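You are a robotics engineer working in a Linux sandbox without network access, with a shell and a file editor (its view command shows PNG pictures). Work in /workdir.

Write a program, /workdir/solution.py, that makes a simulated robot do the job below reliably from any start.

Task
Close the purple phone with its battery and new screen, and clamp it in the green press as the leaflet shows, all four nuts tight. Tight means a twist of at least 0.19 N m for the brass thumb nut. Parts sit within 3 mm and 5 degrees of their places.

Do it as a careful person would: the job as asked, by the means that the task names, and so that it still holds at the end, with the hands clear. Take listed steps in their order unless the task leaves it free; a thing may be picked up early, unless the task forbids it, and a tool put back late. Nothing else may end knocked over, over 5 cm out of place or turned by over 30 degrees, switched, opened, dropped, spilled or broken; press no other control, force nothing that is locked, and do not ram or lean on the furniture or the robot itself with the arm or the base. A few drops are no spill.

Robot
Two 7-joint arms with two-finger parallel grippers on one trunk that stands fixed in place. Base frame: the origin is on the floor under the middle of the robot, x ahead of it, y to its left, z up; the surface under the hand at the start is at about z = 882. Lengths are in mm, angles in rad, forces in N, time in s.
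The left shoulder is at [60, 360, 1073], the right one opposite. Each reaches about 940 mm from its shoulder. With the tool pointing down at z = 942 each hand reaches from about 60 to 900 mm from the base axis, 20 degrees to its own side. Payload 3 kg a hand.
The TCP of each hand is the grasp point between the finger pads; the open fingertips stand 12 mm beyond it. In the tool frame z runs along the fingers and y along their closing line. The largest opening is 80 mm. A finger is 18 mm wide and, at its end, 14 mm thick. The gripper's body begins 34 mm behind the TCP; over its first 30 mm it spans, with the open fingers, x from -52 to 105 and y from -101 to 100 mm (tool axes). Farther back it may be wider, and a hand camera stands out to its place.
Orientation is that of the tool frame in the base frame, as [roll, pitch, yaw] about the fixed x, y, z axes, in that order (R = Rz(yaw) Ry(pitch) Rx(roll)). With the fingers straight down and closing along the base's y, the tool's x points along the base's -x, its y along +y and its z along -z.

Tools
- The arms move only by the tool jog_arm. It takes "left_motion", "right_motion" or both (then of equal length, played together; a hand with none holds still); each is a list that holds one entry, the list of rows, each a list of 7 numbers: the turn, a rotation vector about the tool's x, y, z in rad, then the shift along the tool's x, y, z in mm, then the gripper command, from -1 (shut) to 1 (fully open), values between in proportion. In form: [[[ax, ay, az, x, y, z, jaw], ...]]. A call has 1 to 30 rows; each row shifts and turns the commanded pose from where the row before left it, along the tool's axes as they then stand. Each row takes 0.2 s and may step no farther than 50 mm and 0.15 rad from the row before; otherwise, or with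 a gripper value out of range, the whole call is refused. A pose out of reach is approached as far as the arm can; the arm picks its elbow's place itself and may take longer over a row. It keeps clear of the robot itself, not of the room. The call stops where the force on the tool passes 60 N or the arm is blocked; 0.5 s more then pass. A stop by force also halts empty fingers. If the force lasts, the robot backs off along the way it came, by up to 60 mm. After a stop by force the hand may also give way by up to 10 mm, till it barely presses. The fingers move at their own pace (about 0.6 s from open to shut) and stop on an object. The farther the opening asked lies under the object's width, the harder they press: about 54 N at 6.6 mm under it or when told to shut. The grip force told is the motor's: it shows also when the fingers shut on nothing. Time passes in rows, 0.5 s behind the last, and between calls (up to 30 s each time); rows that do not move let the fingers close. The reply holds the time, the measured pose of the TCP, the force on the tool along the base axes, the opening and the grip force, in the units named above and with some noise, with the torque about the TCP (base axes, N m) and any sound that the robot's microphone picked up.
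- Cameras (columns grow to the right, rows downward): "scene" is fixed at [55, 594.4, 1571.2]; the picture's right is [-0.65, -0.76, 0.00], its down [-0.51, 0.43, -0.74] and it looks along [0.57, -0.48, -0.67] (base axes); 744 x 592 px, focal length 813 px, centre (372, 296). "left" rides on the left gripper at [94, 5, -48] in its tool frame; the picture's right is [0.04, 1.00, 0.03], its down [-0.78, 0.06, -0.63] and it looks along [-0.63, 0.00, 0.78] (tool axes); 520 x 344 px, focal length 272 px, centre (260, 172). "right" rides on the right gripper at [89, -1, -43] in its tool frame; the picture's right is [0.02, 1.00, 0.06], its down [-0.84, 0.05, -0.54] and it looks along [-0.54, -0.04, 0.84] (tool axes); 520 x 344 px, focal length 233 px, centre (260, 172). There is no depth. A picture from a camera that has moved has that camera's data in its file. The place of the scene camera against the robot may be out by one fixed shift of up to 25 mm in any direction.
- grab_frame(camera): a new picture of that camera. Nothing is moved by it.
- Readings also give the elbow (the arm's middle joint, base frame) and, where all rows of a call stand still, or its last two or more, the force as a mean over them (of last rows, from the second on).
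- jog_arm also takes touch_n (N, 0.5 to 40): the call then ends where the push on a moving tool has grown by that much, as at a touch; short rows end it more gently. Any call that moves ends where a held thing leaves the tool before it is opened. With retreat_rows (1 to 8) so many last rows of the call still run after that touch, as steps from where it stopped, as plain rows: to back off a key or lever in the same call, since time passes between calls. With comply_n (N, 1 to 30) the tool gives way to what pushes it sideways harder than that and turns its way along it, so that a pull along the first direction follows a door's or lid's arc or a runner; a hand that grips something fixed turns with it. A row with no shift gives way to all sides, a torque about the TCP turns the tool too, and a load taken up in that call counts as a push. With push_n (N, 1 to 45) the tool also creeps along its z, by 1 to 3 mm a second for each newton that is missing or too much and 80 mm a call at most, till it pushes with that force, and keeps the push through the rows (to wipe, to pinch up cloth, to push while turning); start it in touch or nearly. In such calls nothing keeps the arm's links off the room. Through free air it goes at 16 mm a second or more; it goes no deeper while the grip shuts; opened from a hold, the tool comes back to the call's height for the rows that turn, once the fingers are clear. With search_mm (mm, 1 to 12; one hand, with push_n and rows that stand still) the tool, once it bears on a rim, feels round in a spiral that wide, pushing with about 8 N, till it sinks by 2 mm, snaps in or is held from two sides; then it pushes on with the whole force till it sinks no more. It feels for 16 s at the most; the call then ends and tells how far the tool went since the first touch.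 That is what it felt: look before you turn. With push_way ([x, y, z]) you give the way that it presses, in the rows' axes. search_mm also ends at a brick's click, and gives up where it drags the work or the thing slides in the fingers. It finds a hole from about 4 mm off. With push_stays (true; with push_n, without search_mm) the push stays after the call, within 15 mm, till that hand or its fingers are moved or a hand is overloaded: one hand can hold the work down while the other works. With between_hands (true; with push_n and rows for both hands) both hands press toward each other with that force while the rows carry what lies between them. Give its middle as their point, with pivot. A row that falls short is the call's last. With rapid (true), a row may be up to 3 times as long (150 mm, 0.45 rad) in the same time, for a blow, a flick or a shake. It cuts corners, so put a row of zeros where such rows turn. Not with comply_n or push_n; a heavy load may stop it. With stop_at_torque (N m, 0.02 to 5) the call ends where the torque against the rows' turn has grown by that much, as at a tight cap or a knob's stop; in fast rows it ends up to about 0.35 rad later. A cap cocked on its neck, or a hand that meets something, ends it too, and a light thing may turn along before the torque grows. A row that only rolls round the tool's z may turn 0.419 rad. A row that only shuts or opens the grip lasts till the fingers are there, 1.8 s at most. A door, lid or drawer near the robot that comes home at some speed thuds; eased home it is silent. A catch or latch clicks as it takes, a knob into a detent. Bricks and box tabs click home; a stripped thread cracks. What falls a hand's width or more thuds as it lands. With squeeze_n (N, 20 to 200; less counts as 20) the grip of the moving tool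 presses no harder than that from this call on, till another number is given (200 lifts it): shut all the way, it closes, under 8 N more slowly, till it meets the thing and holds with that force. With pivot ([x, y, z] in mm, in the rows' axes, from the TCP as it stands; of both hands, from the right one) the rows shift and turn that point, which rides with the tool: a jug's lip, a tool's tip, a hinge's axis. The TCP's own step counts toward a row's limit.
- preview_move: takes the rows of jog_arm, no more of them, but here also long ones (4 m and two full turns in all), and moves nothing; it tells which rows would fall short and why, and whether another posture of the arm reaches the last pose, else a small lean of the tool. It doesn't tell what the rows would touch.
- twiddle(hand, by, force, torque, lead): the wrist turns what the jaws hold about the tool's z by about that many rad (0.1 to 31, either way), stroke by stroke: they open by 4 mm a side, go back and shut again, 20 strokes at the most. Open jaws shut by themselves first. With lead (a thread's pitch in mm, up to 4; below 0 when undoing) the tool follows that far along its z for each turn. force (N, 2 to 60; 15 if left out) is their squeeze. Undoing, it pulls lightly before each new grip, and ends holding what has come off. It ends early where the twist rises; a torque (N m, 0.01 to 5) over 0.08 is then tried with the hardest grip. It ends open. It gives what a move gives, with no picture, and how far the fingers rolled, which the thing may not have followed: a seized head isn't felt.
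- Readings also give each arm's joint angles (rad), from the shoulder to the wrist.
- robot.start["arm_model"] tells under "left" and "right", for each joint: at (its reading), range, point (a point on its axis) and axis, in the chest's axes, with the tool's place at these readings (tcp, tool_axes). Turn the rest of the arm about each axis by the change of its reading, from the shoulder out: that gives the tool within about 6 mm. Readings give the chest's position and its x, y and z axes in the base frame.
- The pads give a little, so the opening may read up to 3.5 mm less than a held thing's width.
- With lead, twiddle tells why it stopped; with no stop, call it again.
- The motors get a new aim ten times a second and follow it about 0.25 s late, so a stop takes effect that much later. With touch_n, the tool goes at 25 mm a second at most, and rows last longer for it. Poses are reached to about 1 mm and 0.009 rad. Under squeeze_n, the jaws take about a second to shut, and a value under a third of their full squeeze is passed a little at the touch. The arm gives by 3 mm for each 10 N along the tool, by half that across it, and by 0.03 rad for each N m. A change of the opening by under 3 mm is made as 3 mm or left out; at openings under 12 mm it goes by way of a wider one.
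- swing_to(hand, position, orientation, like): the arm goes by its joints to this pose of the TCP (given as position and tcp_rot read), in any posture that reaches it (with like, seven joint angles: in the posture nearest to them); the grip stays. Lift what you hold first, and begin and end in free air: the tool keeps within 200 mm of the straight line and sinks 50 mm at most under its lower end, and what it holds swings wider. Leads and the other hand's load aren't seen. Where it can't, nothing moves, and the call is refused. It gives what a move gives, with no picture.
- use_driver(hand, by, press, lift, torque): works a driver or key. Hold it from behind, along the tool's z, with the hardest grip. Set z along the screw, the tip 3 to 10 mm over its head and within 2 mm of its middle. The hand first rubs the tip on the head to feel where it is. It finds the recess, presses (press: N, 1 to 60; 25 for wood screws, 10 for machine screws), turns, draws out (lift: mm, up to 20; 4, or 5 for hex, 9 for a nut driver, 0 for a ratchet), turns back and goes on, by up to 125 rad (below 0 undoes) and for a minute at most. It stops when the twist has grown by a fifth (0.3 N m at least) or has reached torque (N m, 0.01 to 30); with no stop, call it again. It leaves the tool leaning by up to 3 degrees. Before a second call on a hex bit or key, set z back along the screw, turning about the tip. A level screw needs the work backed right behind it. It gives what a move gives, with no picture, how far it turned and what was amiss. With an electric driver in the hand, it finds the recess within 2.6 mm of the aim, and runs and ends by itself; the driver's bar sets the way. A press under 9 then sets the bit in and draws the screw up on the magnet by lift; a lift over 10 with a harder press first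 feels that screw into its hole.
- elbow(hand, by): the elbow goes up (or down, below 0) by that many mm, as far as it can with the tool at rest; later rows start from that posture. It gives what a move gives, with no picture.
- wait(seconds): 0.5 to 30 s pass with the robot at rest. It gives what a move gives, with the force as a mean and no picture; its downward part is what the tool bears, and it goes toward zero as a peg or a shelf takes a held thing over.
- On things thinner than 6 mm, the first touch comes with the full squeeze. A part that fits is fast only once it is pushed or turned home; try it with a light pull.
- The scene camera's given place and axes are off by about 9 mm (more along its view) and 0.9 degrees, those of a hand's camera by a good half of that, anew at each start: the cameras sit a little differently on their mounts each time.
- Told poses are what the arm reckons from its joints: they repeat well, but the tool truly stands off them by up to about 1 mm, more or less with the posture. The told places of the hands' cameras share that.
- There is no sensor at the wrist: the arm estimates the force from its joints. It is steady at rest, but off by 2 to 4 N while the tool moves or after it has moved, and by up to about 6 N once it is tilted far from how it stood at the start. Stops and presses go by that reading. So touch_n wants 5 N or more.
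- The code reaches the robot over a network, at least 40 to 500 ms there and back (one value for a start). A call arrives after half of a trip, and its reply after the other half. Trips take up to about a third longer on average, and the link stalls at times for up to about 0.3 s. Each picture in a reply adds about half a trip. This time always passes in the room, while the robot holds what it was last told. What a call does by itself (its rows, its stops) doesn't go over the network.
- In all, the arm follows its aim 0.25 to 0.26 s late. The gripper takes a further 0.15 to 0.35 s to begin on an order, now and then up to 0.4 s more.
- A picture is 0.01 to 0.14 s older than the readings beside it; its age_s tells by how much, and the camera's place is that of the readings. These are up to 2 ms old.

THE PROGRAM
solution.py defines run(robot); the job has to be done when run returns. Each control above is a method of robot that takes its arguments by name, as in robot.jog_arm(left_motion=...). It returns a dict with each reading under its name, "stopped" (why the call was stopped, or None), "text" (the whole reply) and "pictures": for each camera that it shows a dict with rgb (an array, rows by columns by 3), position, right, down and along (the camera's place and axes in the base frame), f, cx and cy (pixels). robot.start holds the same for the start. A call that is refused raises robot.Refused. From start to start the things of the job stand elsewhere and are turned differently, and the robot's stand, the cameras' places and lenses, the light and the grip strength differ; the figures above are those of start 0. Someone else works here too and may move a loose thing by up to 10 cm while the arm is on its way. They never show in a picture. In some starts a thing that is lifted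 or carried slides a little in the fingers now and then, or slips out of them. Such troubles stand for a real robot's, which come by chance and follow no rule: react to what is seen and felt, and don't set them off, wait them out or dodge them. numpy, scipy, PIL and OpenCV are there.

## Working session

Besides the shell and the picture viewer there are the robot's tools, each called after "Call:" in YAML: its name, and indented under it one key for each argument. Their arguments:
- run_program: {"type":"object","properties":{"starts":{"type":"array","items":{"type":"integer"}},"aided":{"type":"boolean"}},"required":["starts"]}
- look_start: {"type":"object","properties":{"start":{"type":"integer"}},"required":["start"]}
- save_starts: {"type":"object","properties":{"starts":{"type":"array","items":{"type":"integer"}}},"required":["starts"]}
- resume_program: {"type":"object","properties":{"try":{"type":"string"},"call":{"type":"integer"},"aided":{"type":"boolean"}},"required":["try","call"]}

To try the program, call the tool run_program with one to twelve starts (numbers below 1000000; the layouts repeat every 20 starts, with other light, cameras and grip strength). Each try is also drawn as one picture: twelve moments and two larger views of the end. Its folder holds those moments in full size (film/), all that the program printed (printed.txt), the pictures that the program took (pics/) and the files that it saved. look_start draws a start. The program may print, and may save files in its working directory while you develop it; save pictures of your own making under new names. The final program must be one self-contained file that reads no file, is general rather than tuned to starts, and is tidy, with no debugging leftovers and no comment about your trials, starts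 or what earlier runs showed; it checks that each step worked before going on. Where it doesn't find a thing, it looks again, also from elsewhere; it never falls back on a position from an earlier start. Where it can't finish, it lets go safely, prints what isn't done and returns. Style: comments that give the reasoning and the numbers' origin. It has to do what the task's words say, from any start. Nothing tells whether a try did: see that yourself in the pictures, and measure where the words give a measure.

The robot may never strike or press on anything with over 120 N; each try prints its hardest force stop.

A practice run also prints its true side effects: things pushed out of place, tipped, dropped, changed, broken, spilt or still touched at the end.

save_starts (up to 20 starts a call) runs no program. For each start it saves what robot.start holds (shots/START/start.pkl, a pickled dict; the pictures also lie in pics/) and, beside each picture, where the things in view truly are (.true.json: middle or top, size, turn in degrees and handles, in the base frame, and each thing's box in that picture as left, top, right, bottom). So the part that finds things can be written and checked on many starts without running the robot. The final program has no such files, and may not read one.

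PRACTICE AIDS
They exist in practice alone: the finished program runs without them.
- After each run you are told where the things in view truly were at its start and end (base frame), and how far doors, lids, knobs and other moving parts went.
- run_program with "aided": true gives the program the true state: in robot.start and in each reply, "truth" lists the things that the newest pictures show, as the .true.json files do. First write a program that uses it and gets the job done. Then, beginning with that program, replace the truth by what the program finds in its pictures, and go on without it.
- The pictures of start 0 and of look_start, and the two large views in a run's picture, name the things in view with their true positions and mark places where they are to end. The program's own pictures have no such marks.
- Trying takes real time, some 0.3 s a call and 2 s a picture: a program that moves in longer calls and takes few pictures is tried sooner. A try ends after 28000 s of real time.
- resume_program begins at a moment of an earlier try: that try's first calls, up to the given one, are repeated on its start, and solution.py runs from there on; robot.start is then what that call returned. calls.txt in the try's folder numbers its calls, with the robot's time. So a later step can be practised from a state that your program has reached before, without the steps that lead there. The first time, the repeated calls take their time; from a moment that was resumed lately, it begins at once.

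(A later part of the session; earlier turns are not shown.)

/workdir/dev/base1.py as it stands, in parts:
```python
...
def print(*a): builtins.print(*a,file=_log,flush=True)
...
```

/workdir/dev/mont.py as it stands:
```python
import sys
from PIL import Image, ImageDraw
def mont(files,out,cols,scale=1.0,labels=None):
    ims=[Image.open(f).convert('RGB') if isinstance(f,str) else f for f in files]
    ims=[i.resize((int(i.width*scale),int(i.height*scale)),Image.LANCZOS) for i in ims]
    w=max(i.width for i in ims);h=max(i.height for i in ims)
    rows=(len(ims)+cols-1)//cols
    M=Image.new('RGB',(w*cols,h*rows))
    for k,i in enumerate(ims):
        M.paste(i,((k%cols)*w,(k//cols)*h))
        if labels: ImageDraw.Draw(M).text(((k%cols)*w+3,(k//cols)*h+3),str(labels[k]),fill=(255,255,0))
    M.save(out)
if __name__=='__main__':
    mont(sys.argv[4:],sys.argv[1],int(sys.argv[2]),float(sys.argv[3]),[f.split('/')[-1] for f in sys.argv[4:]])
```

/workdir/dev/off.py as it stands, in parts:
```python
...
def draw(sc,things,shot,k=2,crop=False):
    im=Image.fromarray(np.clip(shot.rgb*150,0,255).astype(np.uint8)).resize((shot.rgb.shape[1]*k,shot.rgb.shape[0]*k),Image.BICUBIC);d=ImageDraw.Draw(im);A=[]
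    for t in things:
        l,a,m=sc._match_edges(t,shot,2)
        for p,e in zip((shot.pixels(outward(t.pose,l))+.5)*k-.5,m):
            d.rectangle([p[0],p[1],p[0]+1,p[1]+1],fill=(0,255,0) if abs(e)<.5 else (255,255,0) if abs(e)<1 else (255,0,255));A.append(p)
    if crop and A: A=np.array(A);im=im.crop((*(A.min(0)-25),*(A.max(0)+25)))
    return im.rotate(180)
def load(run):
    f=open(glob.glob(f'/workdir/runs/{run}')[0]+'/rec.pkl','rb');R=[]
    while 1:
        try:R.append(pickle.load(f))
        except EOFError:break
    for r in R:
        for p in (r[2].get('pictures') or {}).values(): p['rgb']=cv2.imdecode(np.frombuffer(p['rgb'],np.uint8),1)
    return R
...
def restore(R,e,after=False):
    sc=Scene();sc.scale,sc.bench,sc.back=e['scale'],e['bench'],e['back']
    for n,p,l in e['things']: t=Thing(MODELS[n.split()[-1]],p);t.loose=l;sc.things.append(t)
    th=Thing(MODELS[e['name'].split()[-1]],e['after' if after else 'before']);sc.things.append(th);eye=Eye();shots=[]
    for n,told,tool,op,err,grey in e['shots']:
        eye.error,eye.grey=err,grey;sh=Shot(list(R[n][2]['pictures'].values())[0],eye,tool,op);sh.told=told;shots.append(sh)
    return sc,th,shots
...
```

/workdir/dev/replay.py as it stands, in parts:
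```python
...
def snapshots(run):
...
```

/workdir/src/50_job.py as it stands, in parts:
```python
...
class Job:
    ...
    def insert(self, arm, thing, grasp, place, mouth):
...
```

```bash
cd /workdir; for s in 102 108 119 109 118; do echo "== $s"; grep -v "^\." runs/013_start$s/log.txt | grep -v "confirm" | cut -c1-165 | tail -17; done
```

```text
== 102
79 124 TROUBLE the fingers met something beside the battery
81 126 ADD battery
83 128   grasp <772.4 -87.7 894.0 h9.5 t0.1> clear -7.14 room 49.17
85 130   lies <772.4 -87.6 881.3 h-170.6 t0.2> TRUE 772 -89 882 h-171 t0
86 133   short 7.29 [-0.5 0.3 -7.3 -5.0 0.7 -0.0] [1.7 -0.5 1.4]
86 133 TROUBLE the fingers met something beside the battery
88 135 ADD battery
90 136   grasp <772.5 -87.9 893.9 h9.5 t0.2> clear -7.25 room 49.17
92 138   lies <772.4 -87.8 881.3 h-170.6 t0.2> TRUE 772 -89 882 h-171 t0
93 141   short 7.35 [-0.2 -0.4 -7.4 -4.8 1.2 -1.1] [0.9 0.9 1.0]
93 141 TROUBLE the fingers met something beside the battery
95 143 ADD battery
97 145   grasp <772.7 -87.9 894.0 h9.5 t0.2> clear -7.13 room 49.06
99 147   lies <772.6 -87.7 881.3 h-170.5 t0.3> TRUE 772 -89 882 h-171 t0
100 150   short 7.21 [0.1 0.0 -7.2 -2.8 3.2 -0.4] [1.5 0.3 0.2]
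100 150 TROUBLE the fingers met something beside the battery
102 152 END cpu 9.15
== 108
141 228 TROUBLE the fingers met something beside the spacer
143 230 ADD spacer
145 231   grasp <524.7 -58.9 883.2 h10.0 t0.0> clear 11.38 room 120.75
147 234   lies <524.2 -58.7 871.2 h-0.0 t0.0> TRUE 524 -59 872 h1 t0
148 237   short 4.13 [-0.6 -0.4 -4.1 0.5 0.9 2.6] [0.8 -1.6 0.8]
148 237 TROUBLE the fingers met something beside the spacer
150 239 ADD spacer
152 241   grasp <525.0 -58.6 883.1 h10.0 t0.0> clear 11.20 room 120.50
154 243   lies <524.5 -58.6 871.1 h0.0 t0.0> TRUE 524 -59 872 h1 t0
155 246   short 4.37 [-0.3 -0.0 -4.4 1.7 3.0 -2.4] [0.7 -2.5 -0.1]
155 246 TROUBLE the fingers met something beside the spacer
157 248 ADD spacer
159 250   grasp <525.3 -58.3 882.9 h10.0 t0.0> clear 10.99 room 120.13
161 252   lies <524.8 -58.5 870.9 h-0.0 t0.0> TRUE 524 -59 872 h1 t0
162 255   short 4.41 [-0.2 -0.2 -4.4 1.7 0.1 -2.4] [0.7 -1.5 -0.5]
162 255 TROUBLE the fingers met something beside the spacer
164 257 END cpu 7.65
== 119
159 235 TROUBLE the fingers met something beside the spacer
161 237 ADD spacer
163 239   grasp <525.8 413.9 888.5 h0.0 t0.0> clear 9.16 room 84.74
165 241   lies <525.1 413.8 877.1 h0.0 t0.0> TRUE 525 414 877 h-14 t0
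166 244   short 3.89 [-0.3 -0.3 -3.9 1.5 1.8 -1.6] [1.3 -0.2 2.8]
166 244 TROUBLE the fingers met something beside the spacer
168 246 ADD spacer
170 247   grasp <525.6 413.8 889.4 h0.0 t0.0> clear 9.07 room 85.28
172 249   lies <525.4 413.8 876.9 h0.0 t0.0> TRUE 525 414 877 h-14 t0
173 252   short 4.11 [0.4 -0.4 -4.1 0.5 -2.3 -1.6] [0.5 -0.9 2.2]
173 252 TROUBLE the fingers met something beside the spacer
175 254 ADD spacer
177 256   grasp <525.6 413.8 889.3 h0.0 t0.0> clear 9.09 room 85.23
179 258   lies <525.4 413.8 877.0 h0.0 t0.0> TRUE 525 414 877 h-14 t0
180 260   short 3.86 [0.6 0.4 -3.9 -2.7 -0.4 -0.6] [0.8 -1.3 2.4]
180 260 TROUBLE the fingers met something beside the spacer
182 262 END cpu 12.00
== 109
179 280   press 0.85 [-0.1 -0.0 0.0 -0.1 0.0 -0.7]
181 281   held 0.79 [-0.5 0.1 -0.0 -0.1 0.4 0.0] 17.40 TRUE 381 96 942 h-81 t0
181 281   press 0.89 [0.1 -0.3 0.0 -0.1 0.0 1.5]
181 281   off [0.9 0.1 -0.0 -0.7 1.5 5.2]
182 284   down 16.43 [-0.5 -0.1 -16.4 -0.7 2.6 -2.8] [-1.3 0.5 -0.4] 17.40
184 285   slid? 0.59 0.37
184 285   held 0.59 [1.1 -0.5 0.0 0.2 8.0 -0.0] 17.40 TRUE 382 95 942 h-81 t5
184 285   press 0.91 [-0.0 -0.2 0.0 -0.1 0.0 1.3]
184 285   off [-2.4 -0.6 -0.6 -0.9 10.5 -3.0]
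185 287   down 15.73 [-0.7 -0.2 -15.7 -2.9 2.5 4.9] [-1.0 1.1 1.0] 17.40
187 288   slid? 0.49 0.47
187 288   held 0.49 [0.9 -0.1 0.0 -0.0 3.0 -0.0] 17.40 TRUE 380 96 941 h-82 t10
187 288   press 0.92 [-0.2 -0.2 0.0 -0.1 0.0 1.3]
187 288   off [-1.3 -0.2 -0.7 -2.9 5.5 4.9]
188 292   down 2.85 [0.4 -0.3 -2.9 3.1 -2.5 -2.1] [-1.5 -0.5 2.8] 17.40
188 292 TROUBLE the spacer does not go in
188 292 END cpu 9.16
== 118
130 204   down 0.28 [-0.7 -0.7 -0.3 -0.2 -1.1 -0.7] [-1.1 0.7 5.9] 18.60
133 207   inspect 0.98 [0.95 0.83] [-0.8 0.8 -0.1 -0.2 -0.8 1.5] TRUE 361 276 918 h13 t0
133 207 ADD spacer
135 209   grasp <455.4 391.9 901.9 h10.0 t0.0> clear 7.20 room 115.15
137 211   lies <455.1 391.9 888.9 h0.0 t0.0> TRUE 455 391 889 h93 t0
138 214   short -0.14 [0.1 -0.2 0.1 0.4 -2.1 -0.1] [0.1 0.1 0.2]
139 216   gripped 17.80 18.54 20.30
142 219   slid? 0.65 0.38
142 219   held 0.65 [0.7 -0.1 0.0 0.0 -0.4 0.0] 17.80 TRUE 286 300 977 h96 t0
142 219   press 0.55 [-0.1 -0.1 -0.0 -0.1 0.0 -0.2]
144 221   slid? 0.68 0.50
144 221   held 0.68 [0.0 -0.1 0.0 0.0 -5.1 0.0] 17.80 TRUE 286 301 951 h96 t0
144 221   press 0.79 [-0.1 0.0 -0.0 -0.1 0.0 0.5]
144 221   off [-0.6 -0.3 -6.5 -0.4 -5.5 0.1]
145 223   down 17.41 [-2.5 -1.1 -17.4 -4.4 3.5 0.2] [-0.7 0.2 0.8] 17.80
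146 224 TROUBLE the left arm did not get where it was sent (it fell short)
146 224 END cpu 8.57
```

```bash
cd /workdir && for s in 101 104 116; do echo "== $s"; grep "twist\|ROUND\|pull\|TROUBLE\|SOUND\|^[0-9]* [0-9]*   STOP" runs/013_start$s/log.txt | cut -c1-125 | uniq -f2; done
```

```text
== 101
23 30   STOP stopped in row 7 (left hand): the force on the tool passed its limit at 60 N (the readings are from after the st
214 319   pull 0.00 [1.4 -0.6 -6.8]
262 404   pull 0.00 [1.2 2.0 -5.8]
310 490   pull 0.10 [1.2 1.8 -6.0]
358 577   pull 0.00 [-5.3 -0.9 -1.8]
392 641 ROUND
398 653   twist [0.79 -0.04] True 0.69 4.91 TRUE 326 130 927 h-35 t0
404 665   twist [0.46 0.69] True 1.33 5.01 TRUE 471 51 928 h-117 t0
410 678   twist [0.49 0.75] True 0.73 4.92 TRUE 329 44 927 h130 t0
416 688   twist [0.46 0.37] True 0.53 4.88 TRUE 467 136 928 h118 t0
416 688 ROUND
422 698   twist [0.67 0.87] True 0.54 5.00 TRUE 326 131 927 h-36 t0
428 709   twist [0.61 0.64] True 0.92 5.16 TRUE 470 51 928 h-153 t0
434 719   twist [0.44 0.43] True 0.11 4.93 TRUE 327 45 927 h129 t0
440 729   twist [0.39 0.46] True 0.32 4.93 TRUE 466 136 927 h105 t0
440 729 ROUND
446 739   twist [0.82 0.99] True 0.55 5.08 TRUE 325 134 927 h-38 t0
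452 748   twist [0.68 0.69] True 0.37 5.22 TRUE 468 52 928 h-160 t0
452 748 ROUND
== 104
98 154   STOP stopped in row 4 (left hand): the held thing left the tool; the commanded pose is now the measured one
98 154 TROUBLE the left arm did not get where it was sent (stopped in row 4 (left hand): the held thing left the tool; the co
226 349   pull 0.00 [1.5 -0.6 -3.5]
275 443   STOP stopped in row 9 (right hand): the force on the tool passed its limit at 60 N (the readings are from after the
276 444   pull 3.60 [-1.2 0.3 0.0]
325 536   pull 0.00 [-4.2 7.0 -0.6]
373 626   pull 0.00 [0.7 0.7 -3.4]
407 689 ROUND
413 702   twist [0.01 0.03] False 1.58 5.05 TRUE 309 164 924 h180 t0
420 720   twist [0.01 0.00] False 1.58 5.05 TRUE 452 95 925 h50 t0
427 737   twist [0.02 0.09] False 1.58 5.05 TRUE 316 81 925 h-37 t0
433 750   twist [-0.02 -0.02] False 1.58 5.05 TRUE 444 174 924 h167 t0
433 750 ROUND
439 764   twist [0.05 0.03] False 1.58 5.30 TRUE 309 164 924 h90 t0
446 782   twist [0.08 0.07] False 1.58 5.30 TRUE 452 96 925 h-44 t0
453 799   twist [-0.03 0.10] False 1.58 5.30 TRUE 316 81 924 h-127 t0
459 812   twist [0.06 0.03] False 1.57 5.30 TRUE 444 175 924 h82 t0
459 812 ROUND
465 826   twist [0.53 0.14] True 0.97 5.46 TRUE 309 165 924 h36 t0
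472 844   twist [0.45 0.57] True 1.01 5.46 TRUE 452 95 924 h-102 t0
479 862   twist [0.47 0.48] True 1.55 5.55 TRUE 315 83 924 h142 t0
485 873   twist [0.36 0.70] True 0.23 5.34 TRUE 444 175 924 h67 t0
485 873 ROUND
491 883   twist [0.92 1.01] True 0.33 5.51 TRUE 308 166 924 h34 t0
498 898   twist [0.36 0.59] True 0.31 5.51 TRUE 451 96 924 h-117 t0
505 913   twist [0.39 0.70] True 0.08 5.56 TRUE 315 83 924 h138 t0
505 913 ROUND
== 116
217 316   pull 0.10 [6.4 3.4 -3.7]
265 402   pull 0.00 [5.8 1.1 -5.6]
303 470 TROUBLE the nut is not where it was
319 500   pull 0.00 [4.2 4.8 -4.3]
367 588   pull 0.00 [5.3 3.0 -9.1]
401 651 ROUND
407 662   twist [0.11 0.09] False 1.58 5.05 TRUE 260 174 936 h-168 t0
413 675   twist [0.45 0.34] False 1.57 5.05 TRUE 419 123 936 h112 t0
419 687   twist [-0.03 0.14] False 1.58 5.05 TRUE 280 90 936 h-51 t0
425 701   twist [0.06 0.07] False 1.58 5.05 TRUE 400 206 936 h-105 t0
425 701 ROUND
431 712   twist [0.69 0.07] True 0.29 5.10 TRUE 260 174 936 h174 t0
437 720   twist [0.62 0.66] True 0.10 5.07 TRUE 420 124 936 h102 t0
443 731   twist [0.30 0.06] False 1.57 5.30 TRUE 280 90 936 h-145 t0
449 743   twist [0.31 0.63] True 0.43 5.12 TRUE 399 207 936 h-129 t0
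449 743 ROUND
455 752   twist [0.76 0.72] True 0.34 5.36 TRUE 280 90 936 h-164 t0
461 762   twist [0.85 1.00] True 0.31 5.17 TRUE 399 207 936 h-131 t0
461 762 ROUND
```

```bash
cd /workdir && for s in 103 105; do echo "== $s"; grep -v "^\." runs/013_start$s/log.txt | grep -v "confirm\|  press\|slid" | cut -c1-150 | tail -24; done
```

```text
== 103
209 354   down -0.33 [0.4 -0.4 0.4 2.6 3.6 0.3] [0.5 -0.4 4.0] 26.70
211 359   pull 1.20 [1.2 -0.7 0.3]
245 427   inspect 0.81 [0.96 1.00] [-4.4 -0.5 -0.4 14.7 -0.1 -0.0] TRUE 383 136 941 h4 t0
245 427 ADD nut
247 432   grasp <691.3 76.0 907.5 h0.0 t0.0> clear 39.78 room 20.99
249 434   lies <690.9 76.3 892.0 h0.0 t0.0> TRUE 690 76 894 h-53 t0
250 438   short 4.57 [-0.6 -0.1 -4.6 3.6 2.0 -1.6] [2.2 0.6 1.0]
250 438 TROUBLE the fingers met something beside the nut
252 440 ADD nut
254 442   grasp <691.2 76.2 907.3 h0.0 t0.0> clear 39.60 room 21.10
256 444   lies <690.6 76.2 892.9 h-0.0 t0.0> TRUE 690 76 894 h-53 t0
257 448   short 3.63 [-0.1 -0.7 -3.6 5.5 0.0 0.6] [1.8 -0.1 0.8]
257 448 TROUBLE the fingers met something beside the nut
259 450 ADD nut
261 452   grasp <691.5 76.2 907.3 h-0.0 t0.0> clear 39.94 room 20.78
263 455   lies <690.9 76.4 892.5 h-0.0 t0.0> TRUE 690 76 894 h-53 t0
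264 458   short 4.17 [-0.9 -0.5 -4.2 -0.6 2.1 -1.6] [1.8 1.2 0.9]
264 458 TROUBLE the fingers met something beside the nut
266 461 ADD nut
268 462   grasp <690.7 76.1 907.7 h-0.0 t0.0> clear 39.14 room 21.69
270 465   lies <690.5 76.3 892.6 h-0.0 t0.0> TRUE 690 76 894 h-53 t0
271 468   short 3.84 [-0.6 -0.2 -3.8 1.5 0.1 -1.6] [1.4 0.4 1.3]
271 468 TROUBLE the fingers met something beside the nut
273 471 END cpu 10.52
== 105
209 306   gripped 25.20 26.97 17.40
212 310   held 0.98 [1.6 -1.0 0.0 0.4 1.7 -0.0] 25.20 TRUE 282 230 981 h-3 t0
214 312   held 0.98 [-0.6 -0.3 -0.0 0.1 -2.4 -0.0] 25.20 TRUE 281 229 953 h-3 t0
214 312   off [0.5 -0.6 -0.3 1.7 -6.0 -5.6]
215 313   down -0.67 [-0.0 0.1 0.7 3.8 -0.0 3.4] [-0.7 2.5 5.4] 25.20
217 318   pull 0.00 [1.9 2.2 -5.4]
247 377 TROUBLE the left arm did not get where it was sent (it fell short)
251 384 ADD nut
253 387   grasp <543.1 224.6 908.2 h-20.0 t0.0> clear 10.48 room 24.23
255 389   lies <542.6 224.5 893.7 h0.0 t0.0> TRUE 542 225 893 h-89 t0
256 392   short -0.71 [-0.2 -1.1 0.7 -1.6 -4.0 -3.5] [2.4 -0.6 1.4]
257 393   gripped 25.20 26.97 18.80
260 398   held 0.89 [0.0 -0.7 -0.0 0.3 10.3 -0.0] 25.20 TRUE 281 230 981 h-2 t1
262 400   held 1.00 [0.9 -0.2 0.0 0.0 3.3 -0.0] 25.20 TRUE 282 230 953 h-1 t0
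262 400   off [-0.9 -0.7 -1.3 0.7 -0.6 -3.4]
263 401   down 6.47 [-1.0 -0.6 -6.5 0.7 -0.6 -3.4] [2.1 -1.8 0.9] 25.20
265 402   held 1.00 [0.9 -0.3 0.0 0.2 0.4 0.0] 25.20 TRUE 281 229 953 h-2 t0
265 402   off [-0.8 -0.4 -0.8 0.5 -0.2 -2.6]
266 404   down 6.20 [-0.7 0.0 -6.2 0.5 -0.2 -2.6] [2.1 -0.3 0.6] 25.20
268 405   held 1.00 [0.3 0.0 0.0 0.1 -4.5 -0.0] 25.20 TRUE 280 229 953 h-2 t0
268 405   off [-0.9 0.2 -0.7 0.5 -4.6 -2.7]
269 407   down 6.30 [-0.1 -0.1 -6.3 0.6 -1.7 3.3] [2.9 -0.5 0.1] 25.20
269 407 TROUBLE the nut does not go in
269 407 END cpu 10.61
```

```bash
cd /workdir && cat > dev/lg.sh <<'E'
#!/bin/bash
# lg.sh run from to [exclude]
sed 's/^\.//' /workdir/runs/$1/log.txt | awk -v a=$2 -v b=$3 '$1+0>=a && $1+0<=b' | grep -v "${4:-confirm\|  go }" | cut -c1-${W:-150}
E
chmod +x dev/lg.sh; echo 101; dev/lg.sh 013_start101 18 26 confirm; echo 103;  dev/lg.sh 013_start103 196 222; echo 104; dev/lg.sh 013_start104 93 118;  dev/lg.sh 013_start104 268 283; echo 105; dev/lg.sh 013_start105 240 250 confirm
```

```text
101
18 24   go left <385.8 37.3 1019.9 h2.5 t0.0> [0.2 -0.5 0.3] [-1.6 0.0 -0.2]
19 24   cal 0.79 [-2.6 -1.9 7.2 -6.6 7.0 -2.4] 98.56 <399.4 93.1 875.9 h2.7 t0.2>
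20 26   go left <400.3 93.1 989.7 h2.7 t0.0> [0.4 0.3 0.4] [-0.6 -0.0 3.6]
21 26   cal 0.79 [-2.4 -1.9 7.3 -6.7 6.1 -2.4] 98.56 <399.4 93.0 875.8 h2.7 t0.2>
22 28   go left <399.4 93.0 907.6 h2.7 t0.2> [-0.6 0.2 0.3] [1.7 -1.8 -3.7]
23 30   STOP stopped in row 7 (left hand): the force on the tool passed its limit at 60 N (the readings are from after the stop); the commanded pose i
23 30   felt 0.26 [1.2 -0.3 0.7]
24 31   felt 0.26 [-0.2 0.6 5.8]
25 32   go left <399.4 93.0 979.6 h2.7 t0.2> [0.8 0.4 -0.3] [1.7 -1.8 -3.7]
26 35   go left <380.0 443.0 1196.1 h-0.0 t0.0> [1.0 0.7 1.9] [1.6 0.0 0.4]
103
197 334   inspect 0.83 [0.72 0.78] [0.7 -0.5 -0.6 6.6 6.4 0.0] TRUE 525 131 932 h25 t0
197 334 ADD nut
199 337   grasp <608.6 107.2 907.2 h10.0 t0.0> clear 5.66 room 96.23
201 339   lies <607.7 107.7 893.0 h0.0 t0.0> TRUE 607 108 894 h-125 t0
202 343   short -0.62 [0.2 -0.5 0.6 1.6 2.0 -2.1] [1.4 0.1 0.8]
203 345   gripped 26.70 26.88 19.20
206 349   slid? 0.68 0.80
206 349   held 0.68 [2.4 -0.6 -0.9 0.9 -83.8 -0.0] 26.70 TRUE 384 139 981 h-73 t0
206 349   press 0.79 [-0.0 -0.0 0.0 -0.1 0.0 -0.6]
208 351   held 0.88 [1.0 0.3 0.0 -0.2 6.6 -0.0] 26.70 TRUE 383 137 952 h-73 t5
208 351   press 0.74 [-0.1 0.2 0.0 -0.1 0.0 -3.0]
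208 351   off [-0.3 -0.8 0.6 2.6 3.6 0.3]
209 354   down -0.33 [0.4 -0.4 0.4 2.6 3.6 0.3] [0.5 -0.4 4.0] 26.70
210 358   stroke 5.03 0.80 False <383.4 136.7 962.5 h133.3 t4.4> [-1.0 2.0 9.2] -3.24 26.70 TRUE 384 136 947 h-2 t4
211 359   pull 1.20 [1.2 -0.7 0.3]
217 371   stroke 4.71 1.55 False <384.7 135.2 960.5 h133.6 t4.4> [7.2 -6.4 -0.2] -3.25 26.90 TRUE 383 136 945 h92 t0
222 382   stroke 4.71 2.30 False <383.3 136.7 959.2 h133.7 t4.3> [2.5 -1.0 0.0] -3.26 26.90 TRUE 383 136 944 h-178 t0
104
94 146   lies <421.1 22.2 887.9 h3.4 t0.1> TRUE 421 22 888 h4 t0
95 149   short 0.22 [-0.3 0.2 -0.2 0.1 -0.2 -0.5] [-1.0 1.1 2.3]
96 151   gripped 54.80 55.10 18.10
98 154   STOP stopped in row 4 (left hand): the held thing left the tool; the commanded pose is now the measured one
98 154 TROUBLE the left arm did not get where it was sent (stopped in row 4 (left hand): the held thing left the tool; the commanded pose is now the m
102 158 ADD screen
104 160   grasp <420.5 22.2 899.5 h3.6 t0.1> clear 4.95 room 215.59
106 162   lies <420.3 22.2 887.9 h3.6 t0.1> TRUE 420 23 888 h4 t0
107 165   short -0.95 [-0.1 0.3 1.0 -0.0 0.2 -0.4] [-2.8 2.6 2.9]
108 167   gripped 54.80 55.10 18.50
111 170   held 0.88 [0.5 -0.0 -0.0 -0.1 -8.3 -1.7] 54.80 TRUE 381 131 967 h6 t0
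111 170   press 0.91 [0.2 -0.0 -0.1 -0.0 -0.0 0.6]
113 172   held 0.87 [-0.3 0.3 -0.0 0.1 -7.9 5.0] 54.80 TRUE 382 130 912 h6 t0
113 172   press 0.93 [0.0 -0.0 -0.1 -0.0 -0.1 0.7]
113 172   off [-0.6 0.3 0.3 -1.1 -9.9 -5.3]
114 175   STOP stopped in row 7 (left hand): the force on the tool changed by as much as was asked; the commanded pose now lies on the row's line, as 
114 175   down 2.31 [0.3 0.2 -2.3 -3.1 -3.9 -4.3] [-1.5 1.6 3.8] 54.80
117 178   inspect 0.85 [0.75 1.00] [-0.1 -0.3 0.1 -6.9 0.4 0.5] TRUE 381 130 901 h6 t0
117 178 ADD pad
271 437   held 0.98 [0.6 0.2 0.0 0.1 -3.7 -0.0] 24.40 TRUE 454 97 968 h80 t1
271 437   press 0.82 [-0.2 -0.1 -0.1 -0.1 -0.0 0.6]
273 438   held 0.91 [0.2 0.1 -0.0 0.1 -1.2 -0.0] 24.40 TRUE 453 97 937 h80 t1
273 438   press 0.81 [-0.2 -0.3 -0.1 -0.1 -0.0 1.1]
273 438   off [-0.5 -0.5 -0.1 -0.6 -4.4 4.8]
274 441   down -0.26 [0.4 0.0 0.3 -1.5 0.6 -2.2] [-0.4 0.1 4.3] 24.40
275 443   STOP stopped in row 9 (right hand): the force on the tool passed its limit at 60 N (the readings are from after the stop); the commanded pos
275 443   stroke 5.03 0.34 True <452.7 96.2 944.5 h111.6 t0.2> [0.4 0.6 0.6] 1.11 24.20 TRUE 453 95 930 h-45 t0
276 444   pull 3.60 [-1.2 0.3 0.0]
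282 454   stroke 4.95 1.13 False <452.7 95.7 946.1 h-53.1 t0.2> [-0.1 -3.3 2.2] -1.66 25.80 TRUE 453 95 930 h32 t0
105
240 364   stroke 5.29 4.14 False <284.9 228.1 960.5 h137.4 t2.7> [-5.2 12.0 4.8] -3.64 24.80 TRUE 284 229 941 h-65 t0
245 375   stroke 4.14 4.80 False <283.5 228.5 958.5 h-160.7 t2.7> [-4.6 11.5 4.1] -2.74 25.20 TRUE 284 229 940 h42 t0
247 377   go left <280.6 230.0 992.9 h167.6 t0.1> [7.2 3.2 -2.4] [27.0 -31.1 -552.9]
247 377 TROUBLE the left arm did not get where it was sent (it fell short)
249 379   go left <286.9 225.3 992.9 h-160.7 t2.4> [0.1 -0.1 -0.4] [1.0 0.0 -0.0]
250 384   go left <247.6 228.1 1080.9 h-4.1 t0.0> [0.3 0.2 -0.0] [1.6 -2.0 -2.8]
```

```bash
cd /workdir && python - <<'E'
import sys;sys.path.insert(0,'dev')
from off import *
for run,i in(('013_start101',23),('013_start104',275)):
    print(load(run)[i][2]['text'].split('chest axes')[1].split('\n',1)[1])
E
for s in 111 113; do echo == $s; grep "ADD nut\|pull\|TROUBLE\|SOUND\|^[0-9]* [0-9]*   STOP\|ROUND" runs/013_start$s/log.txt | cut -c1-125 | uniq -f2 | head -20; done
```

```text
stops so far: 1, the hardest at 60 N
stopped in row 7 (left hand): the force on the tool passed its limit at 60 N (the readings are from after the stop); the commanded pose is now the measured one
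stops so far: 1, the hardest at 60 N
stopped in row 9 (right hand): the force on the tool passed its limit at 60 N (the readings are from after the stop); the commanded pose is now the measured one
== 111
195 266 ADD nut
209 288   pull 1.30 [-1.7 0.2 -0.6]
235 344   STOP stopped in row 7 (left hand): the held thing left the tool; the commanded pose is now the measured one
243 356 ADD nut
257 380   pull 2.10 [-1.1 0.4 -2.0]
291 448 ADD nut
307 478   pull 1.90 [0.6 1.3 0.7]
341 546 ADD nut
356 570   pull 0.00 [-3.7 0.0 -4.3]
390 630 ROUND
400 652   STOP stopped in row 11 (left hand): the held thing left the tool; the commanded pose is now the measured one
416 688 ROUND
544 982   SOUND ['heard: thud, thud, thud']
546 985 ROUND
== 113
199 364 ADD nut
213 391   pull 0.00 [3.4 -5.4 -6.9]
247 462 ADD nut
261 490   pull 1.50 [0.8 0.1 -1.8]
282 539   STOP stopped in row 3 (left hand): the held thing left the tool; the commanded pose is now the measured one
292 561   STOP stopped in row 4 (left hand): the held thing left the tool; the commanded pose is now the measured one
300 575 ADD nut
314 606   pull 1.60 [-0.6 0.0 -2.0]
348 676 ADD nut
362 705   pull 2.20 [0.9 0.0 -2.1]
396 782 ROUND
406 809   STOP stopped in row 9 (left hand): the held thing left the tool; the commanded pose is now the measured one
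420 842 ROUND
514 1059   STOP stopped in row 13 (left hand): the held thing left the tool; the commanded pose is now the measured one
516 1062 ROUND
```

```bash
cd /workdir && X="confirm\|  go \|STOP"; dev/lg.sh 013_start111 195 243 "$X"; dev/lg.sh 013_start111 252 275 "$X"; echo 113;  dev/lg.sh 013_start113 250 280 "$X"; dev/lg.sh 013_start113 309 330 "$X"
```

```text
195 266   inspect 0.87 [0.61 0.77] [0.9 -0.8 -0.5 6.2 10.8 0.0] TRUE 498 122 923 h-32 t0
195 266 ADD nut
197 268   grasp <609.6 144.5 900.3 h40.0 t0.0> clear 8.84 room 56.46
199 271   lies <608.7 144.8 885.8 h0.0 t0.0> TRUE 608 145 886 h35 t0
200 274   short 0.08 [-0.1 -0.0 -0.1 -3.6 2.0 -0.5] [-0.4 -1.0 -0.8]
201 276   gripped 25.80 25.99 16.40
204 279   slid? 0.62 0.79
204 279   held 0.62 [1.3 -0.2 0.7 0.2 -107.7 0.0] 25.80 TRUE 363 113 973 h52 t0
204 279   press 0.87 [-0.4 -0.0 0.1 0.0 -0.0 -1.1]
206 281   slid? 0.57 0.69
206 281   held 0.57 [2.1 0.2 -0.8 -0.3 -24.9 -0.0] 25.80 TRUE 362 113 941 h52 t6
206 281   press 0.44 [-0.4 0.0 0.1 -0.0 -0.0 -1.5]
206 281   off [-1.9 0.2 0.6 1.4 -26.6 -7.6]
207 283   down 0.59 [0.5 -0.8 -0.5 0.3 -3.6 1.4] [-1.1 1.4 4.8] 25.80
208 287   stroke 5.03 0.80 False <362.6 111.3 949.6 h129.0 t7.9> [-1.6 0.0 0.0] -3.37 25.60 TRUE 362 111 936 h118 t9
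209 288   pull 1.30 [-1.7 0.2 -0.6]
215 300   stroke 4.73 1.55 False <361.5 110.7 951.2 h127.9 t7.7> [0.0 -0.9 -1.2] -3.38 0.00 TRUE 373 96 923 h51 t0
220 311   stroke 4.70 2.30 False <361.5 111.0 950.8 h127.9 t7.7> [-3.0 2.8 2.6] -3.38 0.00 TRUE 373 96 923 h51 t0
225 322   stroke 4.70 3.06 False <361.4 111.3 950.5 h127.7 t7.5> [-0.5 5.2 5.6] -3.38 0.00 TRUE 374 94 923 h53 t0
230 334   stroke 4.69 3.80 False <361.5 111.7 950.3 h127.9 t7.6> [-1.8 6.6 10.3] -3.39 0.00 TRUE 376 92 923 h66 t0
235 344   stroke 4.70 4.17 True <362.6 110.7 949.3 h-92.9 t7.9> [0.0 0.8 -0.2] -1.10 0.00 TRUE 367 131 876 h-173 t90
240 354   stroke 3.97 4.80 False <362.2 111.8 949.2 h-171.8 t7.7> [-0.2 0.5 2.4] -2.42 0.00 TRUE 367 131 876 h-173 t90
243 356   inspect 0.05 [0.00 1.00] [-0.7 -2.6 -1.8 11.2 -2.7 -0.0] TRUE 367 131 876 h-173 t90
243 356 ADD nut
252 372   slid? 0.44 0.57
252 372   held 0.44 [1.7 0.1 0.3 -0.1 -35.7 0.0] 25.80 TRUE 504 42 974 h156 t0
252 372   press 0.09 [-0.4 0.0 0.1 -0.0 -0.0 -1.6]
254 373   slid? 0.44 0.56
254 373   held 0.44 [1.0 0.1 -0.3 -0.1 -44.2 -0.0] 25.80 TRUE 504 41 942 h156 t2
254 373   press 0.10 [-0.5 0.1 0.1 -0.0 -0.0 -1.6]
254 373   off [-0.4 0.1 0.4 -1.5 -47.0 -3.3]
255 375   down -0.20 [0.2 0.1 0.2 2.8 -2.0 -3.3] [-0.7 1.1 3.0] 25.80
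256 379   stroke 5.03 0.80 False <503.5 40.6 949.5 h132.6 t4.7> [-1.4 0.9 -1.2] -3.43 25.00 TRUE 511 33 931 h-120 t30
257 380   pull 2.10 [-1.1 0.4 -2.0]
263 392   stroke 4.71 1.55 False <503.5 40.8 950.7 h132.0 t4.6> [-0.5 -0.9 -0.9] -3.43 0.00 TRUE 536 16 881 h-147 t180
268 403   stroke 4.71 2.30 False <503.6 40.6 950.4 h131.8 t4.8> [-2.3 0.7 2.2] -3.44 0.00 TRUE 536 16 881 h-147 t180
273 414   stroke 4.70 3.05 False <503.1 41.1 950.3 h132.1 t4.4> [-5.0 4.5 5.9] -3.44 0.00 TRUE 536 16 881 h-147 t180
113
251 470   lies <583.1 100.3 879.0 h0.0 t0.0> TRUE 582 100 879 h-25 t0
252 473   short -0.18 [0.6 -0.3 0.2 3.6 2.1 5.5] [0.6 -0.2 0.1]
253 475   gripped 26.60 26.73 20.20
256 479   held 0.71 [0.5 -0.3 0.0 0.2 2.0 0.0] 26.40 TRUE 468 21 967 h12 t0
256 479   press 0.92 [0.0 -1.1 0.0 -0.1 0.0 -7.2]
258 482   slid? 0.57 0.86
258 482   held 0.57 [2.4 -0.1 -0.3 0.1 -122.6 0.0] 26.40 TRUE 468 21 937 h12 t0
258 482   press 0.85 [-0.1 -1.1 0.0 -0.1 0.0 -7.4]
258 482   off [-0.7 -0.2 0.3 3.3 -120.7 -0.1]
259 484   down 0.23 [-0.2 -0.4 -0.3 0.5 -5.7 -1.7] [1.5 -0.7 3.3] 26.60
260 488   stroke 5.03 0.80 False <467.9 20.6 946.8 h127.9 t6.6> [-0.4 -1.0 5.1] -3.48 26.40 TRUE 468 19 931 h90 t8
261 490   pull 1.50 [0.8 0.1 -1.8]
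267 503   stroke 4.71 1.55 False <467.4 19.9 945.7 h127.7 t7.0> [0.9 -1.1 -1.2] -3.48 0.00 TRUE 449 -22 878 h-179 t153
272 516   stroke 4.70 2.30 False <467.2 19.8 945.4 h127.8 t6.9> [-0.1 -0.7 0.3] -3.48 0.00 TRUE 449 -22 878 h-179 t153
277 528   stroke 4.70 3.05 False <467.4 21.3 945.1 h127.8 t6.6> [-4.7 3.8 5.0] -3.48 0.00 TRUE 449 -22 878 h-179 t153
309 595   slid? 0.64 0.71
309 595   held 0.64 [1.6 -0.2 0.0 0.1 11.7 0.0] 26.40 TRUE 329 24 968 h47 t0
309 595   press 0.54 [0.0 -1.2 0.0 -0.1 0.0 -5.6]
311 597   held 0.71 [0.6 0.2 0.0 -0.1 5.5 0.0] 26.40 TRUE 328 23 938 h47 t1
311 597   press 0.39 [0.2 -1.5 0.0 -0.1 0.0 -3.1]
311 597   off [-1.1 0.2 0.5 -2.0 5.0 -0.9]
312 600   down -0.43 [-0.1 -0.1 0.4 -2.1 4.0 -1.9] [0.3 -0.6 0.0] 26.60
313 604   stroke 5.04 0.80 False <327.9 21.9 945.6 h116.7 t1.5> [0.2 0.4 3.2] -3.35 24.90 TRUE 327 24 932 h140 t2
314 606   pull 1.60 [-0.6 0.0 -2.0]
320 618   stroke 4.71 1.55 False <329.9 22.3 945.3 h116.2 t1.0> [4.0 1.6 -1.7] -3.37 24.60 TRUE 330 23 929 h-131 t0
325 630   stroke 4.70 2.30 False <329.6 22.1 944.5 h116.3 t1.1> [3.2 -0.1 -0.1] -3.37 24.90 TRUE 330 23 928 h-41 t0
330 641   stroke 4.70 3.05 False <329.9 22.3 943.2 h116.5 t0.9> [4.5 -2.7 -1.0] -3.37 24.60 TRUE 330 23 927 h49 t0
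```

```bash
cd /workdir/dev && cat > t15.py <<'E'
from off import *
ims=[];lab=[]
for s,ns in ((103,(206,208)),(111,(204,252,254)),(113,(256,258,311)),(105,(212,)),(109,(181,184)),(118,(142,))):
    R=load(f'013_start{s}');S=snapshots(f'013_start{s}')
    for n in ns:
        e=[e for e in S if e['n']==n and e['who']=='measure_held'][0]
        sc,th,shots=restore(R,e,True);im=draw(sc,[th],shots[0],3,True);im.thumbnail((370,300));ims.append(im);lab.append(f'{s} {n}')
mont(ims,'/workdir/tmp/b.png',4,1,lab)
E
rm -f ../tmp/b.png; python t15.py
```

```text
(no output)
```

View /workdir/tmp/b.png

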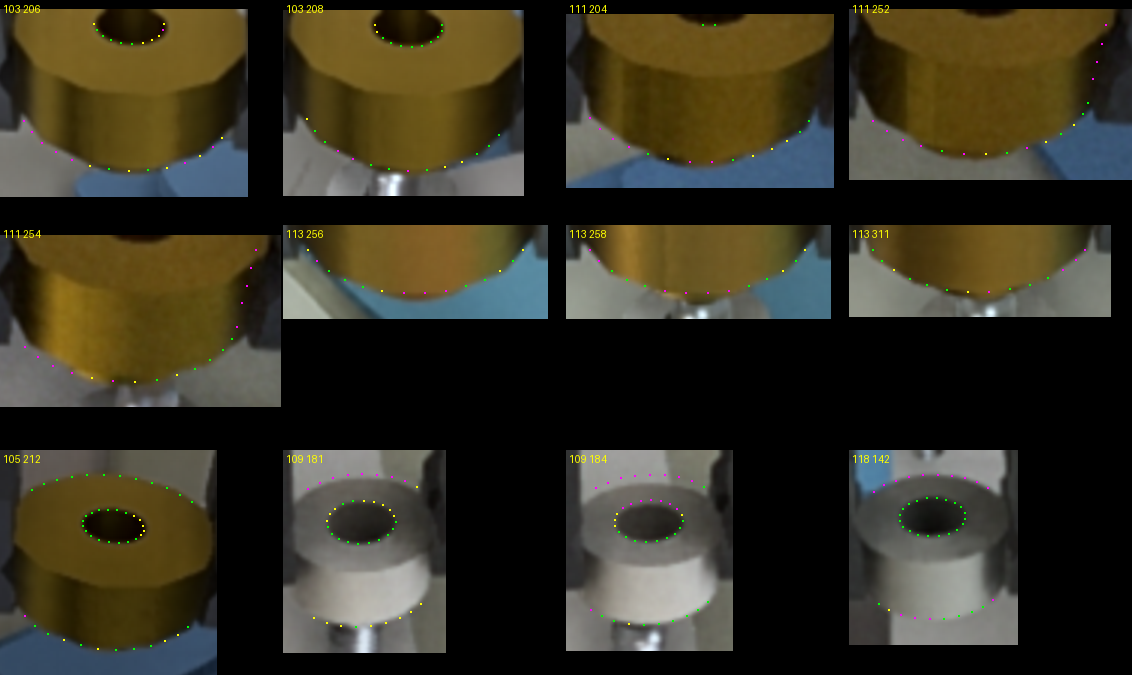

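```bash
cd /workdir/dev && cat > st.py <<'E'
import glob,re,sys,collections,numpy as np
np.set_printoptions(precision=2,suppress=True,linewidth=200)
D=collections.defaultdict(list)
for f in sorted(glob.glob(f'/workdir/runs/{sys.argv[1]}*/log.txt')):
    cur='';s=f.split('start')[1].split('/')[0]
    for l in open(f):
        w=l.split()
        if len(w)<3: continue
        if w[2]=='ADD': cur=w[-1]
        if w[2] in sys.argv[2:]:
            v=[float(x) for x in re.findall(r'-?\d+\.?\d*',' '.join(w[3:]))]
            if w[2]=='lies':
                if len(v)<10: continue
                v=list(np.subtract(v[:3],v[5:8]))
            if w[2]=='gripped': v=[v[0]-v[1]]
            if w[2] in('held','press','cal'): v=v[:7]
            if w[2] in('short','down','felt'): v=v[:1]
            if w[2]=='inspect': v=v[:9]
            if w[2]=='cal' and w[0][0]=='.': continue
            if w[2]=='grasp': v=[float(w[-3]),float(w[-1])]
            D[w[2],cur].append((s,w[0],v))
for k in sorted(D):
    V=np.array([v for _,_,v in D[k]]);print(*k,len(V),'med',np.median(V,0),'min',V.min(0),'max',V.max(0))
E
python st.py 013 cal felt bias grasp lies short gripped held press down inspect; grep -h "gone\|not where\|survey missing {'" ../runs/013*/log.txt | cut -c1-100
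```

```text
bias  12 med [-0.2   0.    0.    0.2   0.15 -1.45] min [-1.3 -0.6 -0.4 -2.9 -4.2 -3.2] max [0.4 0.7 1.  1.7 2.6 2.3]
cal  24 med [ 0.86 -2.15 -0.1  -1.6  -0.5   0.45  0.55] min [  0.79  -4.8   -6.8  -16.1  -11.3   -8.8   -8.  ] max [ 0.92  6.1   4.7  10.9  10.3  16.5  18.  ]
down battery 11 med [0.25] min [0.03] max [0.59]
down nut 25 med [-0.2] min [-1.73] max [6.47]
down pad 23 med [0.13] min [-0.52] max [2.21]
down phone 12 med [0.15] min [-0.18] max [0.45]
down plate 11 med [0.14] min [-0.08] max [1.48]
down screen 11 med [1.48] min [0.64] max [2.31]
down spacer 40 med [-0.25] min [-1.34] max [17.41]
felt  48 med [0.1] min [-0.75] max [0.72]
grasp battery 15 med [11.97 49.06] min [-7.25 32.82] max [16.27 61.98]
grasp nut 29 med [11.86 55.65] min [ 3.75 13.68] max [   inf 102.45]
grasp pad 23 med [ 18.15 208.48] min [ 8.61 46.47] max [   inf 269.82]
grasp phone 12 med [  9.38 229.75] min [  0.99 205.97] max [ 19.48 258.09]
grasp plate 11 med [39.41  9.49] min [11.51 -3.9 ] max [  inf 33.72]
grasp screen 12 med [ 16.41 220.7 ] min [  3.61 210.63] max [ 28.06 258.05]
grasp spacer 41 med [10.87 47.88] min [  2.47 -11.17] max [   inf 120.75]
gripped battery 11 med [-0.86] min [-0.98] max [-0.76]
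gripped nut 23 med [-0.33] min [-2.] max [-0.13]
gripped pad 23 med [-0.28] min [-0.36] max [-0.07]
gripped phone 12 med [-0.35] min [-0.66] max [0.]
gripped plate 11 med [0.19] min [0.07] max [0.32]
gripped screen 12 med [-0.28] min [-0.47] max [-0.07]
gripped spacer 33 med [-1.02] min [-2.11] max [-0.58]
held battery 22 med [ 0.94  0.    0.    0.   -0.1   0.5  -1.7 ] min [  0.83  -0.6   -1.3    0.    -1.   -14.5   -9.5 ] max [ 0.99  1.2   0.7   0.1   0.9  44.5   2.1 ]
held nut 48 med [ 0.71  0.65  0.    0.    0.   -2.    0.  ] min [   0.36   -0.6    -1.     -1.3    -0.5  -153.3     0.  ] max [ 1.   4.   0.4  0.7  0.9 11.7  0. ]
held pad 46 med [ 0.86  0.   -0.05  0.   -0.05 -2.75 -0.9 ] min [  0.49  -0.8   -0.7   -0.1   -1.2  -26.7   -7.5 ] max [ 1.   1.   0.7  1.5  1.  17.   3.5]
held phone 24 med [ 0.91  0.05  0.05 -0.05 -0.4  -0.15 -0.35] min [  0.8  -0.4  -0.4  -0.2  -1.  -10.2  -3.4] max [0.98 0.6  0.7  0.4  1.1  8.   4.7 ]
held plate 22 med [ 0.82 -0.05  0.    0.    0.1   0.3  -0.05] min [  0.76  -0.9   -0.6   -0.2   -2.8  -11.1   -8.2 ] max [ 0.89  0.8   0.9   0.2   1.2   8.7  10.2 ]
held screen 22 med [ 0.88  0.05 -0.05  0.   -0.05 -3.6   0.6 ] min [  0.71  -0.4   -0.7   -0.2   -0.5  -14.2   -7.3 ] max [0.99 0.5  0.8  0.1  0.4  6.5  5.5 ]
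held spacer 73 med [ 0.81  0.1   0.    0.    0.   -2.    0.  ] min [   0.39   -3.     -0.8    -1.7    -0.3  -251.5     0.  ] max [  1.    1.9   1.    3.3   0.2 248.4   0. ]
inspect battery 11 med [ 0.98  0.97  1.   -0.1  -0.3   0.2  -4.9  11.6   0.6 ] min [  0.89   0.83   0.31  -0.9   -1.3   -0.5  -29.1    2.   -11.7 ] max [ 1.    0.99  1.    0.5   1.1   1.6  53.9  52.9  12.2 ]
inspect nut 21 med [ 0.8   0.94  1.   -1.4  -0.4  -1.3   3.2  -1.7   0.  ] min [  0.05  -0.06   1.    -4.4   -2.7   -3.6  -10.8  -29.2   -0.  ] max [ 0.98  1.    1.    4.6   1.5  -0.2  14.9  20.4  -0.  ]
inspect pad 23 med [ 0.97  0.99  1.    0.1   0.    0.2  -0.3   5.5  -0.4 ] min [  0.95   0.89   0.99  -0.7   -0.8   -0.2   -6.2  -13.9   -4.8 ] max [ 1.   1.   1.   0.6  1.   1.7 28.6 16.   5.9]
inspect phone 12 med [ 0.9   0.93  0.98 -0.05 -0.35  0.1  -3.25  2.   -0.65] min [ 0.86  0.83  0.83 -0.4  -0.8   0.   -7.3   0.1  -3.  ] max [0.96 0.94 1.   0.3  0.1  0.4  0.7  3.1  4.3 ]
inspect plate 11 med [ 0.97  0.91  0.82  0.    0.3   0.    0.1  -0.3   0.1 ] min [  0.94   0.88   0.77  -1.4   -0.2   -0.5  -31.5   -1.8   -6.5 ] max [ 0.98  0.95  0.93  0.8   0.8   1.3   4.5  21.    3.4 ]
inspect screen 11 med [ 0.85  0.76  1.    0.2  -0.2  -0.4  -9.2  -0.3  -1.5 ] min [  0.74   0.7    1.    -0.1   -0.5   -0.9  -29.5  -12.4   -4.5 ] max [ 0.93  0.92  1.    0.7   0.5   1.4  19.4  17.5   2.6 ]
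inspect spacer 31 med [ 0.84  0.61  0.79  0.2  -0.2  -0.4   2.9   1.    0.  ] min [  0.72   0.06   0.76  -0.8   -0.8   -0.8  -10.4  -11.    -0.  ] max [ 0.95  1.05  0.84  1.3   0.6   2.    6.9  13.6  -0.  ]
lies battery 15 med [ 0.5  0.7 -0.3] min [-0.7 -0.8 -0.8] max [2.2 1.5 1. ]
lies nut 27 med [ 0.7  0.2 -0.2] min [-0.4 -0.5 -2. ] max [1.7 1.1 0.7]
lies pad 23 med [0.5 0.  0.1] min [-0.8 -0.8 -1.1] max [2.5 1.3 1.3]
lies phone 12 med [0.  0.  0.2] min [-0.5 -0.2 -0.4] max [1.  0.5 1. ]
lies plate 11 med [0.1 0.2 0.5] min [-0.4 -0.6  0. ] max [1.  0.9 1.1]
lies screen 12 med [ 0.2   0.15 -0.1 ] min [-1.1 -1.  -0.7] max [1.1 0.9 0.8]
lies spacer 41 med [ 0.4  0.1 -0.1] min [-0.9 -0.8 -1.2] max [1.5 1.4 0.9]
press battery 22 med [ 0.93  0.05  0.    0.    0.    0.   -0.2 ] min [ 0.86 -0.2  -0.8  -0.1  -0.1   0.   -0.9 ] max [ 0.99  0.5   0.4   0.1  -0.    0.1   1.  ]
press nut 48 med [ 0.71  0.    0.    0.   -0.1   0.   -0.7 ] min [ 0.09 -0.7  -1.5  -0.1  -0.1   0.   -7.4 ] max [ 0.95  0.3   0.2   0.1  -0.    0.1   5.4 ]
press pad 46 med [0.91 0.   0.   0.   0.   0.   0.05] min [ 0.82 -0.4  -0.9  -0.1  -0.1   0.   -5.2 ] max [ 0.95  0.4   0.3   0.1  -0.    0.1   1.3 ]
press phone 24 med [0.93 0.   0.1  0.   0.   0.   0.3 ] min [ 0.1 -0.2 -0.3 -0.1 -0.  -0.1 -2.8] max [ 0.98  0.4   0.5   0.1  -0.    0.    1.8 ]
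press plate 22 med [ 0.96  0.    0.    0.   -0.1   0.   -0.5 ] min [ 0.  -0.3 -0.8 -0.1 -0.1  0.  -4.9] max [ 1.   0.3  0.2  0.1 -0.   0.1  1.4]
press screen 22 med [ 0.91  0.05  0.    0.    0.    0.   -0.05] min [ 0.82 -0.2  -1.1  -0.1  -0.1  -0.1  -5.2 ] max [ 0.96  0.4   0.3   0.1  -0.    0.1   1.1 ]
press spacer 73 med [ 0.82  0.    0.    0.   -0.1   0.    0.9 ] min [ 0.31 -0.4  -1.1  -0.1  -0.1   0.   -5.9 ] max [ 0.93  0.5   0.4   0.2  -0.    0.1   3.4 ]
short battery 15 med [-0.06] min [-0.75] max [7.35]
short nut 27 med [0.13] min [-0.71] max [4.57]
short pad 23 med [-0.01] min [-0.76] max [0.59]
short phone 12 med [-0.26] min [-1.12] max [0.52]
short plate 11 med [0.08] min [-0.9] max [0.8]
short screen 12 med [-0.35] min [-0.95] max [0.22]
short spacer 41 med [0.25] min [-0.45] max [4.41]
44 63   gone spacer <615.9 188.9 879.2 h0.0 t0.0> 0.31
44 63   gone spacer <597.5 248.9 879.5 h0.0 t0.0> 0.29
42 61   gone spacer <711.6 78.3 873.6 h0.0 t0.0> 0.03
44 74   gone spacer <664.5 223.7 888.8 h0.0 t0.0> 0.15
184 314   gone nut <640.6 155.3 892.6 h0.0 t0.0> 0.00
92 144   gone spacer <632.9 319.0 877.6 h-0.0 t0.0> 0.15
201 295 TROUBLE the nut is not where it was
44 77   gone spacer <635.8 231.7 877.4 h0.0 t0.0> 0.12
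303 470 TROUBLE the nut is not where it was
45 74   gone spacer <549.2 437.6 887.2 h0.0 t0.0> 0.34
42 58 survey missing {'spacer': 1}
90 130   gone spacer <629.0 412.3 878.3 h0.0 t0.0> 0.14
122 179 TROUBLE the pressure plate is not where it was
```

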